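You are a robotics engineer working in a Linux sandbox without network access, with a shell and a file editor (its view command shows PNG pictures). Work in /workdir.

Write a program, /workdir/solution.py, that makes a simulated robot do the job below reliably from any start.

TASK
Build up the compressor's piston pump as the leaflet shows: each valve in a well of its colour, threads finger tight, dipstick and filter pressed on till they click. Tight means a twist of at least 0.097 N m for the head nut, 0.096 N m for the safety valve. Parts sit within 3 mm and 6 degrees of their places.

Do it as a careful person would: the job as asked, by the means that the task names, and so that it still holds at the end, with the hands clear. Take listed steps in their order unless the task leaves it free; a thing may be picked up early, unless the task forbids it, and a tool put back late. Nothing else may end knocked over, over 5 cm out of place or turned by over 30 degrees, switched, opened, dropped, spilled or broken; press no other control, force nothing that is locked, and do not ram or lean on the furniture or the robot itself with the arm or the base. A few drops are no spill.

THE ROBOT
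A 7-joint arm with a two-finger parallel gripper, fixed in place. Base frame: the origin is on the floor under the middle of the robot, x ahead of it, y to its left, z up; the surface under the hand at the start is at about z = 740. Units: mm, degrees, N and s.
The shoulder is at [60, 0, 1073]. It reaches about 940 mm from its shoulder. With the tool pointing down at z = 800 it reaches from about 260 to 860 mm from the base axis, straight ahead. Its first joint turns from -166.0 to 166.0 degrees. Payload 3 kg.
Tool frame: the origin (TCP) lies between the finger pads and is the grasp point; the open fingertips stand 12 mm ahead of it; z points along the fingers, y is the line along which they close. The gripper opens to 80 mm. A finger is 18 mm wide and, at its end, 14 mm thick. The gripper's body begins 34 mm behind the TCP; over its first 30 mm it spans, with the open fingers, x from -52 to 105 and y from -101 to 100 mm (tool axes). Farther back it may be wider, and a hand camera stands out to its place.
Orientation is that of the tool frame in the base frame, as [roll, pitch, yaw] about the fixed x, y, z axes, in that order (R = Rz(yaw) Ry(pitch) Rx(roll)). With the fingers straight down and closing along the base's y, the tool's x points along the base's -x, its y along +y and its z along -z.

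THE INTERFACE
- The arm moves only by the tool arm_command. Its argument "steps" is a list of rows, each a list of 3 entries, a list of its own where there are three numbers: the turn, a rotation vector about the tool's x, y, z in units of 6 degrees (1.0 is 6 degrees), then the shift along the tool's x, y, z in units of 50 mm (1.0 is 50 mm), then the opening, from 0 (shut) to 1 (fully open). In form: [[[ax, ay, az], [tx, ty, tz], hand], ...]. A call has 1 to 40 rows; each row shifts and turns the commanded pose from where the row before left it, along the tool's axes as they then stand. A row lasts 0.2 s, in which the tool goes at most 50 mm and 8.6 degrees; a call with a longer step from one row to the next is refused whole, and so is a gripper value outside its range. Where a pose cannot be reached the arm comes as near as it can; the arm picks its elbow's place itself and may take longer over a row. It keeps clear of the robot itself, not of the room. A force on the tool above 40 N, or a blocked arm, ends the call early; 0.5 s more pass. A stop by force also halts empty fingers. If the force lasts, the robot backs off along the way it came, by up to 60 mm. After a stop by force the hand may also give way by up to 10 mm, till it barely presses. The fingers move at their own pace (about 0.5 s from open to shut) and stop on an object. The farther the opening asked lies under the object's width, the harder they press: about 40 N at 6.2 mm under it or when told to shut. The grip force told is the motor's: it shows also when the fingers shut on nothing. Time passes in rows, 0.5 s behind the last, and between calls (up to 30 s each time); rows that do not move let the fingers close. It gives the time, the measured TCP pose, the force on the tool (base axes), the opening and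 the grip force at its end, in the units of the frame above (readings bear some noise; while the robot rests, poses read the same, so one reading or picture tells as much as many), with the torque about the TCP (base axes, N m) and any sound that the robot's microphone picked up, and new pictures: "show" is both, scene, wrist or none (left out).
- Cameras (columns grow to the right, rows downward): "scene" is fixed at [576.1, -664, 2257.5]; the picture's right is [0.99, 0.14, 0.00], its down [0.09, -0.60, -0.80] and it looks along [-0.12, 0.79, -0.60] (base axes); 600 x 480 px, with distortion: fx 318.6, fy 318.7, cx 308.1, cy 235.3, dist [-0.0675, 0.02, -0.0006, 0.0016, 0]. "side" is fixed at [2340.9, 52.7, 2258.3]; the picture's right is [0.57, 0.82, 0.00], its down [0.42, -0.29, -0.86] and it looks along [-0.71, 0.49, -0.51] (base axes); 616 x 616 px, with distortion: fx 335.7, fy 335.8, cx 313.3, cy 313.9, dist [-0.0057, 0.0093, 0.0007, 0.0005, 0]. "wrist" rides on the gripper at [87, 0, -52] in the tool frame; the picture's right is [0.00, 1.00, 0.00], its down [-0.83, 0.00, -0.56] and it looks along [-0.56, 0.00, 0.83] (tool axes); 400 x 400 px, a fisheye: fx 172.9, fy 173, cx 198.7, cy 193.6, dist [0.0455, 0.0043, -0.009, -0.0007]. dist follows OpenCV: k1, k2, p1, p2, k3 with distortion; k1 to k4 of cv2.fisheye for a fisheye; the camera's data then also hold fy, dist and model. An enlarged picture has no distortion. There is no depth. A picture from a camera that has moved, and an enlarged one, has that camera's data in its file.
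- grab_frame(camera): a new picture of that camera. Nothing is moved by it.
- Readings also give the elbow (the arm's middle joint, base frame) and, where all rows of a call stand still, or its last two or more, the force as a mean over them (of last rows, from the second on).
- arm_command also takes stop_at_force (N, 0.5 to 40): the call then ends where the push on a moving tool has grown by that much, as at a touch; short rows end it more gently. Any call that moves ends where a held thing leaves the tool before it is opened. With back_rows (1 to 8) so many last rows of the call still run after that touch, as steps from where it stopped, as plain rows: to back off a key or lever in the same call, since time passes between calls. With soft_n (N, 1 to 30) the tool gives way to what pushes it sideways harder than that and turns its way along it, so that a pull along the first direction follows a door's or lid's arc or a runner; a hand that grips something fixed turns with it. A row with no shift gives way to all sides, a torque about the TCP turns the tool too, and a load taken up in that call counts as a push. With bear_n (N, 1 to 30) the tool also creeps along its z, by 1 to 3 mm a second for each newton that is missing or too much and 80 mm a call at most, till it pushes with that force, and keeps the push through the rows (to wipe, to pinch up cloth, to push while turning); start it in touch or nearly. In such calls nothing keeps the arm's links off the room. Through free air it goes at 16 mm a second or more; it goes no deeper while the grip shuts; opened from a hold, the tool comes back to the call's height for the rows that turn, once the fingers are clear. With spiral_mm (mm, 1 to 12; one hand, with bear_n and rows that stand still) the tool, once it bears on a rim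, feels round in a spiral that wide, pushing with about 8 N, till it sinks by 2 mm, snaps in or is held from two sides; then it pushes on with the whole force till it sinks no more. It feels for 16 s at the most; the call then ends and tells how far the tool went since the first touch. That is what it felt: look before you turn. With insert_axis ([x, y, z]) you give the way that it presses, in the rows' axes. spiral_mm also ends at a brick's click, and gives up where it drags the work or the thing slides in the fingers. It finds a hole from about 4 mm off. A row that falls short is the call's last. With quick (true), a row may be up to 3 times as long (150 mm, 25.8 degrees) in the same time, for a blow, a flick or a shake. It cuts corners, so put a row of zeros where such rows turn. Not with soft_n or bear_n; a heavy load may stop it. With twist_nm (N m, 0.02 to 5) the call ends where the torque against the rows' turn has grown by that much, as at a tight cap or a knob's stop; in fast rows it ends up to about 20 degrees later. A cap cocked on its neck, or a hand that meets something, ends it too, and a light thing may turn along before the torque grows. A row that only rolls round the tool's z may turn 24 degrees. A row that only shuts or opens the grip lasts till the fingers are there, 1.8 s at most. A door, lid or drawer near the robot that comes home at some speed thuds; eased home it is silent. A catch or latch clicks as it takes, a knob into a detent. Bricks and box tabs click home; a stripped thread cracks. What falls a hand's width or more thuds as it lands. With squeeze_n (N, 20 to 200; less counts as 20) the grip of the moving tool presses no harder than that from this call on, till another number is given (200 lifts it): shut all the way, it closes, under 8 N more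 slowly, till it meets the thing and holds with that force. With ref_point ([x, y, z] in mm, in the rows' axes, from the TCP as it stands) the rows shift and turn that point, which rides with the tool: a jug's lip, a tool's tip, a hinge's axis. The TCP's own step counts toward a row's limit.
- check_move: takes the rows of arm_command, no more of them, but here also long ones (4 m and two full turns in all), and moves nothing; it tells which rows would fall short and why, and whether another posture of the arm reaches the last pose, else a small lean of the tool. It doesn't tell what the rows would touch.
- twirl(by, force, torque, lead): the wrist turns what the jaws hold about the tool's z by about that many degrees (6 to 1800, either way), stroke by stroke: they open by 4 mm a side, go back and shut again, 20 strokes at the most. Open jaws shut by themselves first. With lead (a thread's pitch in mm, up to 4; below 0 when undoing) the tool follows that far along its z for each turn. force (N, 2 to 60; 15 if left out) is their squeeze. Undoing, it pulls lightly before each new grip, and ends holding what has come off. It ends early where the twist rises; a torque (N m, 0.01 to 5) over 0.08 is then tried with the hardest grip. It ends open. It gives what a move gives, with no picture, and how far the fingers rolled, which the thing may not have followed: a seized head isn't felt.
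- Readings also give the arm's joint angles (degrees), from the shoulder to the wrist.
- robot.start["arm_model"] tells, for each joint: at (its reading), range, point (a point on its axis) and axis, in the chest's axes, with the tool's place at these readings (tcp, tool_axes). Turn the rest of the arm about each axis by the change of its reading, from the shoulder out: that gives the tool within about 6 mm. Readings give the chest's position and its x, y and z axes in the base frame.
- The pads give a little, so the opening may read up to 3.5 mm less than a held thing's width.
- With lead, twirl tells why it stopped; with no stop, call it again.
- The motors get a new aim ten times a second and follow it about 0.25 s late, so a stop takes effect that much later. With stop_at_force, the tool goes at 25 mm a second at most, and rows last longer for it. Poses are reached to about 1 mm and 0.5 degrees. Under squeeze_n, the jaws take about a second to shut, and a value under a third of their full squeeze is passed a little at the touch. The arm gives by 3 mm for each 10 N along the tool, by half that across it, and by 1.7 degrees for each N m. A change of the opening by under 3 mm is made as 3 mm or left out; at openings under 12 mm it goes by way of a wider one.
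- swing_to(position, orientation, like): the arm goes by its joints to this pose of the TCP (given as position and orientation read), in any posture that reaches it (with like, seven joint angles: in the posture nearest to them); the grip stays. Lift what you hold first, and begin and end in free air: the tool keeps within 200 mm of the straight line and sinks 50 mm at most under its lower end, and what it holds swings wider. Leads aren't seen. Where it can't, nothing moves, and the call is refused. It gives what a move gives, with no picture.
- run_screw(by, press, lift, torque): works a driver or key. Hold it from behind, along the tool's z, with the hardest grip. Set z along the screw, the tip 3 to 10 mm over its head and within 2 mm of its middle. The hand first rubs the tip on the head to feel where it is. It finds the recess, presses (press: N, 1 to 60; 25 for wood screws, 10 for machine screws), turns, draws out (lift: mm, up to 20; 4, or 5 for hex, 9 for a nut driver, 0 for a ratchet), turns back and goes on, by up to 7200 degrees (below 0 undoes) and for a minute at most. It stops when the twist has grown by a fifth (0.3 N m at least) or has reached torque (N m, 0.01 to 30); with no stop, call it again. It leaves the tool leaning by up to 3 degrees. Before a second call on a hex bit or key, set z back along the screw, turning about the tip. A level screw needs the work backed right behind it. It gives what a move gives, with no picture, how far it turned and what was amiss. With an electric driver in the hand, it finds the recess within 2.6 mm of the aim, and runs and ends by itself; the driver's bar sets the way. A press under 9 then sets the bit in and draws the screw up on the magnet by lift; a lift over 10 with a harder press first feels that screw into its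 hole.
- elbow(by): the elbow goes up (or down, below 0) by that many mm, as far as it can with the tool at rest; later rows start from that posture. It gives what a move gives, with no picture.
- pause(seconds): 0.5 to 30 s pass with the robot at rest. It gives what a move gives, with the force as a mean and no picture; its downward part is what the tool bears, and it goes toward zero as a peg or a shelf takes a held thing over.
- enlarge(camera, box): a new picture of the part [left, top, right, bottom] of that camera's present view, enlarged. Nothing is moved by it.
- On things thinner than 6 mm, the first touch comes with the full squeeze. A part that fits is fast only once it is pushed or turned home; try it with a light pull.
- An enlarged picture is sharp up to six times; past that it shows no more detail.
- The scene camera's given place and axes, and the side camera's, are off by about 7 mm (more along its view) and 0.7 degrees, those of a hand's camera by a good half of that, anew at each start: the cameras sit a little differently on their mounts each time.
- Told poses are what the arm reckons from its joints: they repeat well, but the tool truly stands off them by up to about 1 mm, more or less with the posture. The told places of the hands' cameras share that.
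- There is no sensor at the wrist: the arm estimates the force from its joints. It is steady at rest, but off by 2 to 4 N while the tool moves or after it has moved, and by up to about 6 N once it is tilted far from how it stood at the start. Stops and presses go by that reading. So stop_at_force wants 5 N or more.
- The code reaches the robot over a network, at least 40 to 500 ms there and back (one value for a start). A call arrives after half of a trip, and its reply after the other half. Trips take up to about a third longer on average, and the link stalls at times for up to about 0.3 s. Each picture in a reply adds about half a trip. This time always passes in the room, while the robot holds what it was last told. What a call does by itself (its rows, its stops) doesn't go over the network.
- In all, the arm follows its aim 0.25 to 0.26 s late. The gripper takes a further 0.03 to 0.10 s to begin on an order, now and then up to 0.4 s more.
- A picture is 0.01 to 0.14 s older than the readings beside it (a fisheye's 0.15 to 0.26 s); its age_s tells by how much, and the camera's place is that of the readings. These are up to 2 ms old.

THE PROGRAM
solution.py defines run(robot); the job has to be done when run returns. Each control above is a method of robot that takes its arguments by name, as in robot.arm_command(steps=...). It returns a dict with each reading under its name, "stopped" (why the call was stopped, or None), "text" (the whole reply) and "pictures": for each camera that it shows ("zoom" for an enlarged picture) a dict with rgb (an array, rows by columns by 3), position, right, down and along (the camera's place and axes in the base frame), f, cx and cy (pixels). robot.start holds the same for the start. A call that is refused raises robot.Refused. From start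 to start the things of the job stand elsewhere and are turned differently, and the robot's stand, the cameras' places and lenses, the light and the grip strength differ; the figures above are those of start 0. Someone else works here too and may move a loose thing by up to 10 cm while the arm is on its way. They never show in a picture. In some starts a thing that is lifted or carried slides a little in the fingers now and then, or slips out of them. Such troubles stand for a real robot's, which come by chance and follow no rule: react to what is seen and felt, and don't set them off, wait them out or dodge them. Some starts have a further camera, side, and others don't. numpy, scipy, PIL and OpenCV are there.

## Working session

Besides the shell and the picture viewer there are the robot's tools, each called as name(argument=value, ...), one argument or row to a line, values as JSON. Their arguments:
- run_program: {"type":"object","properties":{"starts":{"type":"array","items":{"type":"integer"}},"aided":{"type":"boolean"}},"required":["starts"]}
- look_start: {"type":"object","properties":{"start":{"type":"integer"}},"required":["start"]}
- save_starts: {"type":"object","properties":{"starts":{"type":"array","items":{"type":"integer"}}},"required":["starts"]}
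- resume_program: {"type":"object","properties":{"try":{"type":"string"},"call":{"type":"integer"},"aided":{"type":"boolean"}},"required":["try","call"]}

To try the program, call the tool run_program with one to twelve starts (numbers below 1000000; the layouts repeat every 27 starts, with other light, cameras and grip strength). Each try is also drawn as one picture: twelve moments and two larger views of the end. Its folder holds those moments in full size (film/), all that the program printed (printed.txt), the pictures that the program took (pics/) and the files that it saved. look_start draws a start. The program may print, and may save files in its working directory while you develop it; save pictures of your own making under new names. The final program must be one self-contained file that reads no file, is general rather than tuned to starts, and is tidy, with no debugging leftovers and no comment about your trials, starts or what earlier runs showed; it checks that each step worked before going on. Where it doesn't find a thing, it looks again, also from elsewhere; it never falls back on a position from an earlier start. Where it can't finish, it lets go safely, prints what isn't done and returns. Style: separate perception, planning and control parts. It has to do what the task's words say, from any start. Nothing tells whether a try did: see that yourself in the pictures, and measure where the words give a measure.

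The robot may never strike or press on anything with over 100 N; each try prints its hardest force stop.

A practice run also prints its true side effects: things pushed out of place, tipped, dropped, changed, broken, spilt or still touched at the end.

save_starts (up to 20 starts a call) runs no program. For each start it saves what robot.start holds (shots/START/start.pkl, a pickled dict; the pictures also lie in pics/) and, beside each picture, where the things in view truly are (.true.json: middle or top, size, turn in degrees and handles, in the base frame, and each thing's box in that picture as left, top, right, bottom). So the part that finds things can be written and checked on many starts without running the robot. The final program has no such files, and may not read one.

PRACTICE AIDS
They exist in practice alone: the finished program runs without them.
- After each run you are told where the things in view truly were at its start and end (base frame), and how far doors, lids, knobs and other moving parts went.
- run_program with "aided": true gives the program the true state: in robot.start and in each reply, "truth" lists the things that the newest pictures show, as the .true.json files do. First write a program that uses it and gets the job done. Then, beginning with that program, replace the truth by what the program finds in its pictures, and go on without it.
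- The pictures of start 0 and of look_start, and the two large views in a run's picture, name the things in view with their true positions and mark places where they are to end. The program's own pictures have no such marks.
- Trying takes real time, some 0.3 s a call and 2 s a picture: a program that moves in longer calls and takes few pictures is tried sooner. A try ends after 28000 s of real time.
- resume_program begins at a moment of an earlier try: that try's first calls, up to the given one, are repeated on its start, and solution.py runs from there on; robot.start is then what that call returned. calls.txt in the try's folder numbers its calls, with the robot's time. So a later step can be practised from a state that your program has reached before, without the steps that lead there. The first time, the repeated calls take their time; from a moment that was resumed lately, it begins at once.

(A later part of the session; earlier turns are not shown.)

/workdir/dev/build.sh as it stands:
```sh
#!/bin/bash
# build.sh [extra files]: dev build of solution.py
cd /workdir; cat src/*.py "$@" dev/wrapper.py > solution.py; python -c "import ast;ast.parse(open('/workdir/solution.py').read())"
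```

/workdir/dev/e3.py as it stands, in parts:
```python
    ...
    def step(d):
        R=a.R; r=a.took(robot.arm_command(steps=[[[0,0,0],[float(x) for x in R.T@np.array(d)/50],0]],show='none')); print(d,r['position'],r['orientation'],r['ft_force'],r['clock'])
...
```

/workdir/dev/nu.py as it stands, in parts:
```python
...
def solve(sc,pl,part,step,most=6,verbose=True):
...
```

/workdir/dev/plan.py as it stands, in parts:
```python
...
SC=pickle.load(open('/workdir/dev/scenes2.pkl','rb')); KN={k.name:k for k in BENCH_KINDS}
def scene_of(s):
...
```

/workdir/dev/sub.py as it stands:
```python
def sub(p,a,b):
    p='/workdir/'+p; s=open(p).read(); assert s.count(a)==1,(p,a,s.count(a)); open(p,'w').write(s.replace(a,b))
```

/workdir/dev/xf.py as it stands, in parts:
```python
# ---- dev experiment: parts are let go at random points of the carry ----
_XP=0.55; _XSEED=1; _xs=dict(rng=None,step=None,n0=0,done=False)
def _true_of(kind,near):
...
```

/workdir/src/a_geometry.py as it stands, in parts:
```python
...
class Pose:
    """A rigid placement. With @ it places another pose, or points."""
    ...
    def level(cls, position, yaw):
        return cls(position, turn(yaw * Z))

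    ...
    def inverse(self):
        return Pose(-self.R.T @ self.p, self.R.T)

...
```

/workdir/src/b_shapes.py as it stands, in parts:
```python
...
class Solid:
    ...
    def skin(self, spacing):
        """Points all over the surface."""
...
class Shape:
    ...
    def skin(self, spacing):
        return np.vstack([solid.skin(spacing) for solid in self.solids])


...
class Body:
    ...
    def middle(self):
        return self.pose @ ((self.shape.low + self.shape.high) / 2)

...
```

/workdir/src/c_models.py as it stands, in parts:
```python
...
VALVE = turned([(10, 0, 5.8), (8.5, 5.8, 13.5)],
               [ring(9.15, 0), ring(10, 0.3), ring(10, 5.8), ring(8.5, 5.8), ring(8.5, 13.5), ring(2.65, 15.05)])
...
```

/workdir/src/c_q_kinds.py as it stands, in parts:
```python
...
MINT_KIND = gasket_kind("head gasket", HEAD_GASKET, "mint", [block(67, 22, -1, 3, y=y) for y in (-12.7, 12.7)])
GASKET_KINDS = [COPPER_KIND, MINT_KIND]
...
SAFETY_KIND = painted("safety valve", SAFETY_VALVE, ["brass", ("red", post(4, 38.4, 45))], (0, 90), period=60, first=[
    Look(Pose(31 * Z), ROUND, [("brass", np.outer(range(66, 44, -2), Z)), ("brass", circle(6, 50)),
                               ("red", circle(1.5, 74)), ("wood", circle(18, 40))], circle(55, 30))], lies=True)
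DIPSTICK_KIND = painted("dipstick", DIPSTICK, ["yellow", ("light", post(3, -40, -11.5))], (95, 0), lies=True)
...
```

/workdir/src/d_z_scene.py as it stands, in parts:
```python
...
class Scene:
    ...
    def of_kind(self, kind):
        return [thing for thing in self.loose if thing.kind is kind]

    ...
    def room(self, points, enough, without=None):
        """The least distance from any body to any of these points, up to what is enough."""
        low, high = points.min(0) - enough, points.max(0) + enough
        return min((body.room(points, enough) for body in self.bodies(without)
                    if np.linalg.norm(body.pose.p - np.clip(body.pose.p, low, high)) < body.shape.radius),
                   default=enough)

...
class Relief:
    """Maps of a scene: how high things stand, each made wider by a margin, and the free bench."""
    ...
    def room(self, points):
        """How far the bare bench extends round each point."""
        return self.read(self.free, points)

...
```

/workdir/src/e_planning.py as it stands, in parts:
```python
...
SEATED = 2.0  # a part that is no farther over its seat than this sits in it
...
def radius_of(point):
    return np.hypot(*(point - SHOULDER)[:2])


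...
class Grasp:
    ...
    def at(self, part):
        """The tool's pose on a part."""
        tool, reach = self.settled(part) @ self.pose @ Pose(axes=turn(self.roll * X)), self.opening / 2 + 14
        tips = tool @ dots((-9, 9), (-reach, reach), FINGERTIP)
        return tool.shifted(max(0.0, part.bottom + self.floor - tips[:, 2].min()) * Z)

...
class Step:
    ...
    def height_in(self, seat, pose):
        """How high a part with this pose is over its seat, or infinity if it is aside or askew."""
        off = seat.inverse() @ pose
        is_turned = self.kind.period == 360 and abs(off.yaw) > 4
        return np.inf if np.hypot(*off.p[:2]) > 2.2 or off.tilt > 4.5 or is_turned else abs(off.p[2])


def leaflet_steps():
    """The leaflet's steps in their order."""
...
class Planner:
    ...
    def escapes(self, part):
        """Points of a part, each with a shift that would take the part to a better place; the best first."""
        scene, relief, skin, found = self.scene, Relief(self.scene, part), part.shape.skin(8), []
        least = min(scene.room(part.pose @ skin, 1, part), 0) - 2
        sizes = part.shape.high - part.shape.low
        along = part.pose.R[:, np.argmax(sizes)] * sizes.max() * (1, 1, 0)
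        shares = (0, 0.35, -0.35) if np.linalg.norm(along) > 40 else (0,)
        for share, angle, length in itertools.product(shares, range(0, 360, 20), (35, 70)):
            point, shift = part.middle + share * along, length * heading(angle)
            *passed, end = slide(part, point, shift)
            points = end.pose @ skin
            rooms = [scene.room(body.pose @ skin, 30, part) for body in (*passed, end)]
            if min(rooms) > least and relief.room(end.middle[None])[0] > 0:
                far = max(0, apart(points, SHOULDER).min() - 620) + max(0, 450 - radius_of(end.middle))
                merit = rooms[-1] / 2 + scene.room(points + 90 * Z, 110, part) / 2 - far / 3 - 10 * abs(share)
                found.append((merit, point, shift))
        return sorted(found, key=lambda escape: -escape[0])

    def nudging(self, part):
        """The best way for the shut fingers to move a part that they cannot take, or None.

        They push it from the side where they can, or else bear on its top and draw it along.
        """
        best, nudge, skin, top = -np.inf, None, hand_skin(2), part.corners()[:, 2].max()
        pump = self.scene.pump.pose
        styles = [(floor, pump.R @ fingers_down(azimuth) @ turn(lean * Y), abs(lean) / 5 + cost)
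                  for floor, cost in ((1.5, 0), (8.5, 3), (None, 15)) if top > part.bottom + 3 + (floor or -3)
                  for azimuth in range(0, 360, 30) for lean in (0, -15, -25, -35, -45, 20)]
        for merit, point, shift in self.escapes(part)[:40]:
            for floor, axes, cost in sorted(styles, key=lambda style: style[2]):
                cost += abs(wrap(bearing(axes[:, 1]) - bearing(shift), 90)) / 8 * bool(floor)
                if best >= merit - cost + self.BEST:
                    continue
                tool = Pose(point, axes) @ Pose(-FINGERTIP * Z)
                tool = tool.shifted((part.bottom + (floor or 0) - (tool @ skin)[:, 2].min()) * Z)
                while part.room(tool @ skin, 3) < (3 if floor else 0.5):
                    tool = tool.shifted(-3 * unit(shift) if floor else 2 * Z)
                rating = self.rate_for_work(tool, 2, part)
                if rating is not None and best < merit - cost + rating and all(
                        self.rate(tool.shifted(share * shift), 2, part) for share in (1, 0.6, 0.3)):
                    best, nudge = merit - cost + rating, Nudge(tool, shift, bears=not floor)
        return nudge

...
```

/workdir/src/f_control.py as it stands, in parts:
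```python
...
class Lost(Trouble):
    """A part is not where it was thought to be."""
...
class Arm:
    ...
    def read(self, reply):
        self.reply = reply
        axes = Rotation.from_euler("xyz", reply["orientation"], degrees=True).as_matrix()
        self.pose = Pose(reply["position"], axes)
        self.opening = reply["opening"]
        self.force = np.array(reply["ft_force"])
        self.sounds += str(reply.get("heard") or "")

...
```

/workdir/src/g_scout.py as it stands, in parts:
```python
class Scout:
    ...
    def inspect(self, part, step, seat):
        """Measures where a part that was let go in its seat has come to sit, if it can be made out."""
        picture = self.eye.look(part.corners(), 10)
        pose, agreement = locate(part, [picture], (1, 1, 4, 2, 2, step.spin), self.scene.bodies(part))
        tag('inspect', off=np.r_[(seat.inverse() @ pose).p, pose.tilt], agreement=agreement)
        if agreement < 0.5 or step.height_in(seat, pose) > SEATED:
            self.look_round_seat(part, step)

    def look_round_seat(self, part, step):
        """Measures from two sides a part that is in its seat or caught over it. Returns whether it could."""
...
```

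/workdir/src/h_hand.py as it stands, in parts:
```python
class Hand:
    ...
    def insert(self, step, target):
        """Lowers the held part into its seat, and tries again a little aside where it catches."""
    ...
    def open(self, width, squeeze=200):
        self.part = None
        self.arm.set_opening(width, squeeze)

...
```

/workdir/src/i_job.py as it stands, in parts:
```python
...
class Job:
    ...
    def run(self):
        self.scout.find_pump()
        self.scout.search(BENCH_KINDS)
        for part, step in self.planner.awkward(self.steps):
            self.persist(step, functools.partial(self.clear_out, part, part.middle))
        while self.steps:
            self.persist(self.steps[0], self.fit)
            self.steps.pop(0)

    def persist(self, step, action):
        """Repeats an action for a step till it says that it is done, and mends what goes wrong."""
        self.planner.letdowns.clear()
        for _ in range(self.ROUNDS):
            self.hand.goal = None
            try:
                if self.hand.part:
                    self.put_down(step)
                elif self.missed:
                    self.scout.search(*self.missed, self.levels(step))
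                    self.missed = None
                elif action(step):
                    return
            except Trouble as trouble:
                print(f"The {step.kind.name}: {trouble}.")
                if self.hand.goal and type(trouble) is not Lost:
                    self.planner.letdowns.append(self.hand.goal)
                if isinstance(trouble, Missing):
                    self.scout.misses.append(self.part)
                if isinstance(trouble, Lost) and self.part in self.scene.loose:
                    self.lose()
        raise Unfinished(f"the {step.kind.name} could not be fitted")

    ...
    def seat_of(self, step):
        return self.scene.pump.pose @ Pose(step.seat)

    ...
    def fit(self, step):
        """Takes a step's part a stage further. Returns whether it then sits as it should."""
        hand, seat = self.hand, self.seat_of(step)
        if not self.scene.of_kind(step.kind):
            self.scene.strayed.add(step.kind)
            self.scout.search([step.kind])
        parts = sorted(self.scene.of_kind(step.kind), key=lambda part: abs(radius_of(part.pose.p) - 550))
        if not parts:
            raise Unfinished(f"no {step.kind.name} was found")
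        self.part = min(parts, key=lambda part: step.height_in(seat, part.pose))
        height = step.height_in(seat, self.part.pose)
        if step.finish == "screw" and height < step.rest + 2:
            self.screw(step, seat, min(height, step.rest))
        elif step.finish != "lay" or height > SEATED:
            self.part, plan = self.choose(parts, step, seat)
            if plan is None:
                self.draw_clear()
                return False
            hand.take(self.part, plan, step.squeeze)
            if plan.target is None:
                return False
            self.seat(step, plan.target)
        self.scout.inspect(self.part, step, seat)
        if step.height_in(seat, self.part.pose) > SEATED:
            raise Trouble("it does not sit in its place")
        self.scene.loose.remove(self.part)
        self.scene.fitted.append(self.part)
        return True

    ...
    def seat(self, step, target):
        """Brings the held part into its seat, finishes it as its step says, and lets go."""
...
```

```bash
cd /workdir/dev; python - <<'E'
from sub import sub
sub('src/e_planning.py','''        scene, relief, skin, found = self.scene, Relief(self.scene, part), part.shape.skin(8), []
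        least =''','''        scene, skin, found = copy.copy(self.scene), part.shape.skin(8), []
        scene.loose = [other for other in scene.loose if other.shape.radius > part.shape.radius / 4]
        relief, least = Relief(scene, part),''')
sub('src/e_planning.py','range(0, 360, 20), (35, 70)):','range(0, 360, 20), (20, 40, 75, 130)):')
sub('src/e_planning.py','''        """Points of a part, each with a shift that would take the part to a better place; the best first."""
''','''        """Points of a part, each with a shift that would take the part to a better place; the best first.

        Parts that are much smaller may be shoved aside.
        """
''')
sub('src/e_planning.py','for azimuth in range(0, 360, 30) for lean in (0, -15, -25, -35, -45, 20)]','for azimuth in range(0, 360, 30) for lean in (0, -8, -15, -25, -35, -45, 20)]')
sub('src/e_planning.py','self.escapes(part)[:40]','self.escapes(part)[:60]')
E
grep -n "relief, least" -A1 ../src/e_planning.py; python - <<'E'
from nu import *
for r,n in (('043.26',848),('043.10',299)):
    sc,pl,steps=at(r,n); step=steps[0]; part=sc.of_kind(step.kind)[0]
    print(r,step.kind.name,(sc.pump.pose.inverse()@part.middle).round(),*solve(sc,pl,part,step)[1],sep='\n    ')
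    print((sc.pump.pose.inverse()@part.middle).round())
E
```

```text
436:        relief, least = Relief(scene, part), min(scene.room(part.pose @ skin, 1, part), 0) - 2
437-        sizes = part.shape.high - part.shape.low
043.26
    safety valve
    [  7. 201. -98.]
    top lean 8 at [ 0. -2. 25.] by [126. -33.   0.] 1+48s
    side lean 8 at [-25.  15.   8.] by [107. -74.   0.] 1+2s
    FIT lean 35 [ 0.  0. 24.] w 17 roll 0 skew 15 rake 0 floor 12
[205. 109. -98.]
043.10
    valve plate
    [ -62.  150. -107.]
    top lean 8 at [-46.   5.  20.] by [-92. -92.   0.] 34+72s
    MOVE lean 162 [-52.   0.   8.] w 56 roll 0 skew 0 rake 0 floor 1.5
[-144.   99. -107.]
```

```bash
cd /workdir/dev; python - <<'E'
from sub import sub
sub('src/g_scout.py','''        """Measures where a part that was let go in its seat has come to sit, if it can be made out."""''','''        """Measures where a part that was let go in its seat has come to sit. Returns whether it could."""''')
sub('src/g_scout.py','''        if agreement < 0.5 or step.height_in(seat, pose) > SEATED:
            self.look_round_seat(part, step)
''','''        return agreement > 0.5 and step.height_in(seat, pose) <= SEATED or self.look_round_seat(part, step)
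''')
sub('src/i_job.py','''        self.scout.inspect(self.part, step, seat)
''','''        if not self.scout.inspect(self.part, step, seat) and step.finish == "lay":
            raise Lost("it cannot be made out in its place")
''')
sub('src/i_job.py','''        while self.steps:
            self.persist(self.steps[0], self.fit)
            self.steps.pop(0)
''','''        valve_steps = [step for step in self.steps if step.kind.shape is VALVE]
        while self.steps:
            self.persist(self.steps[0], self.fit)
            if self.steps.pop(0) in valve_steps[-1:]:
                self.reopen(valve_steps)
                valve_steps = []

    def reopen(self, steps):
        """Has these steps checked once more, and their parts fitted anew where they have left their seats."""
        kinds = {step.kind for step in steps}
        self.scene.loose += [part for part in self.scene.fitted if part.kind in kinds]
        self.scene.fitted = [part for part in self.scene.fitted if part.kind not in kinds]
        self.steps[:0] = steps
''')
E
grep -n "def lacks" -A3 ../src/d_z_scene.py; cat plan.py | head -40
```

```text
88:    def lacks(self, kind):
89-        return sum(thing.kind is kind for thing in self.loose + self.fitted) < kind.count
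90-
91-    def covers(self, points, eye, without=None):
from lib import *
import time
SC=pickle.load(open('/workdir/dev/scenes2.pkl','rb')); KN={k.name:k for k in BENCH_KINDS}
def scene_of(s):
    d=SC[s]; sc=Scene(); sc.pump=Body(PUMP,Pose(*d['pump'])); sc.fixtures.append(sc.pump); sc.level=sc.pump.pose.p[2]-DECK_HEIGHT
    for n,p,R in d['things']:
        if n in KN: sc.add(Thing(KN[n].shape,Pose(p,R),KN[n]))
        elif n=='block2': sc.fixtures.append(Body(BLOCK,Pose(p,R)))
        else:
            v=[q for m,q,_ in d['things'] if m=='safety valve'][0]; po=min(alike(Pose(p,R),180),key=lambda a:apart(a@(0,-30,0),v)); sc.fixtures.append(Body(BLOCK,po@Pose(-30*Y)))
    sc.bench=np.unpackbits(d['bench']).reshape(1000,1000)
    return sc,Planner(Kinematics(d['start']),sc)
def lean_(g): return round(float(Pose(axes=g.pose.R@fingers_down(0).T).tilt))
def move(pl,part,plan,step,seat):
    part.pose=plan.source; hold=plan.grasp.hold(part); t=pl.placing(part,hold,plan.grasp.opening,step,seat)
    if t is None: return 'NOPLACE'
    w=pl.carrying(plan.grasp.at(part).shifted(12*Z),t@hold.inverse(),part,hold,plan.grasp.width)
    part.pose=t; part.pose=t.shifted((pl.scene.level-part.bottom)*Z); return f't{t.tilt:.0f}'+('' if w else 'NOWAY')
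def dry(s):
    sc,pl=scene_of(s); J=Job.__new__(Job); J.scene=sc; J.planner=pl; out=[]; t0=time.time(); tc=0
    for part,step in pl.awkward(leaflet_steps()):
        plan=pl.moving(part,step); out.append(f"[{step.kind.name.split()[-1]} r{radius_of(part.pose.p):.0f} "+(f"{lean_(plan.grasp)} c{plan.grasp.cost:.0f} {move(pl,part,plan,step,J.seat_of(step))}]" if plan else "no]"))
    for step in leaflet_steps():
        seat=J.seat_of(step); txt=''; part=None
        for _ in range(5):
            if not sc.of_kind(step.kind): txt+='missing'; break
            part,plan=J.choose(sc.of_kind(step.kind),step,seat)
            if plan is None:
                way=pl.dragging(part)
                if way is None: txt+=f'FAIL(r{radius_of(part.pose.p):.0f} {(sc.pump.pose.inverse()@part.pose.p)[:2].round()})'; break
                txt+=f'DRAG(r{radius_of(part.pose.p):.0f})'; part.pose=part.pose.shifted(.7*way[1]); continue
            if plan.target:
                txt+=str(lean_(plan.grasp) or ''); part.pose=plan.source; hold=plan.grasp.hold(part); t1=time.time()
                if not pl.carrying(plan.grasp.at(part).shifted(12*Z),plan.target.shifted((step.entry+10)*Z)@hold.inverse(),part,hold,plan.grasp.width): txt+='NOWAY'
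                tc+=time.time()-t1; break
            txt+=f'mv{lean_(plan.grasp)}(r{radius_of(part.pose.p):.0f})'+move(pl,part,plan,step,seat)
        if part: part.pose=seat; sc.loose.remove(part); sc.fitted.append(part)
        if txt: out.append(step.kind.name.split()[-1]+':'+txt)
    return f"{s} {time.time()-t0:.0f}s ({tc:.0f}) "+' '.join(out)
if __name__=='__main__':
```

```bash
cd /workdir/dev; python - <<'E'
from sub import sub
s=open('/workdir/src/i_job.py').read()
a=s.index('        valve_steps = [step'); b=s.index('    def persist(')
s=s[:a]+'''        valve_steps = [step for step in self.steps if step.kind.shape is VALVE]
        while self.steps:
            for step in valve_steps if self.steps[0].kind is MINT_KIND else ():
                self.review(step)
            self.persist(self.steps[0], self.fit)
            self.steps.pop(0)

    def review(self, step):
        """Checks a part once more before it is covered, and fits it anew if it has left its seat."""
        part = min(self.scene.fitted, key=lambda part: np.linalg.norm(part.pose.p - self.seat_of(step).p))
        self.scene.fitted.remove(part)
        self.scene.loose.append(part)
        self.steps.insert(0, step)
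        self.persist(step, self.fit)
        self.steps.pop(0)

'''+s[b:]
open('/workdir/src/i_job.py','w').write(s)
E
sed -i 's/_XSEED=1/_XSEED=2/' xf.py; cd ..; dev/build.sh dev/xf.py
cat > dev/bench.py <<'E'
"random landing poses: can the planner get at them?"
from plan import *
from nu import solve
from sc import why
rng=np.random.default_rng(int(sys.argv[1])); N=int(sys.argv[2])
keys=sorted(SC)
for it in range(N):
    s=keys[rng.integers(len(keys))]; sc,pl=scene_of(s); steps=leaflet_steps(); k=rng.integers(len(steps))
    ok=True
    for st in steps[:k]:
        P=sc.of_kind(st.kind)
        if not P: ok=False; break
        P[0].pose=sc.pump.pose@Pose(st.seat); sc.fitted.append(P[0]); sc.loose.remove(P[0])
    step=steps[k]; P=sc.of_kind(step.kind)
    if not ok or not P: continue
    part=P[0]; src=part.middle.copy(); seat=sc.pump.pose@Pose(step.seat)
    looks=step.kind.looks[1:] if step.kind in (SAFETY_KIND,*GASKET_KINDS) else step.kind.looks
    if step.kind is DIPSTICK_KIND: looks=looks[:1]
    for _ in range(200):
        look=looks[rng.integers(len(looks))]; u=rng.random()**.6
        c=src*(1-u)+seat.p*u+np.r_[rng.normal(size=2)*70,0]
        part.pose=Pose.level((c[0],c[1],sc.level),rng.uniform(0,360))@look.resting
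        if sc.room(part.pose@part.shape.skin(4),1,part)>=0.3 and 350<radius_of(part.middle)<860: break
    else: continue
    t=time.time(); at0=(sc.pump.pose.inverse()@part.middle)[:2].round(); r0=radius_of(part.middle); pose0=(part.pose.p.copy(),part.pose.R.copy())
    n,out=solve(sc,pl,part,step)
    print(n,s,k,step.kind.name,'tilt %.0f'%look.resting.tilt,at0,'r %.0f'%r0,'%.0fs'%(time.time()-t),'|',' ; '.join(out) if n else out[0][:12],flush=True)
    if n<0: pickle.dump((s,k,pose0),open(f'/workdir/dev/bad/{sys.argv[1]}_{it}.pkl','wb'))
E
mkdir -p dev/bad; cd dev; (OMP_NUM_THREADS=1 nohup python bench.py 1 400 > bench1.txt 2>&1 &) ; sleep 45; cat bench1.txt
```

```text
(no output)
```

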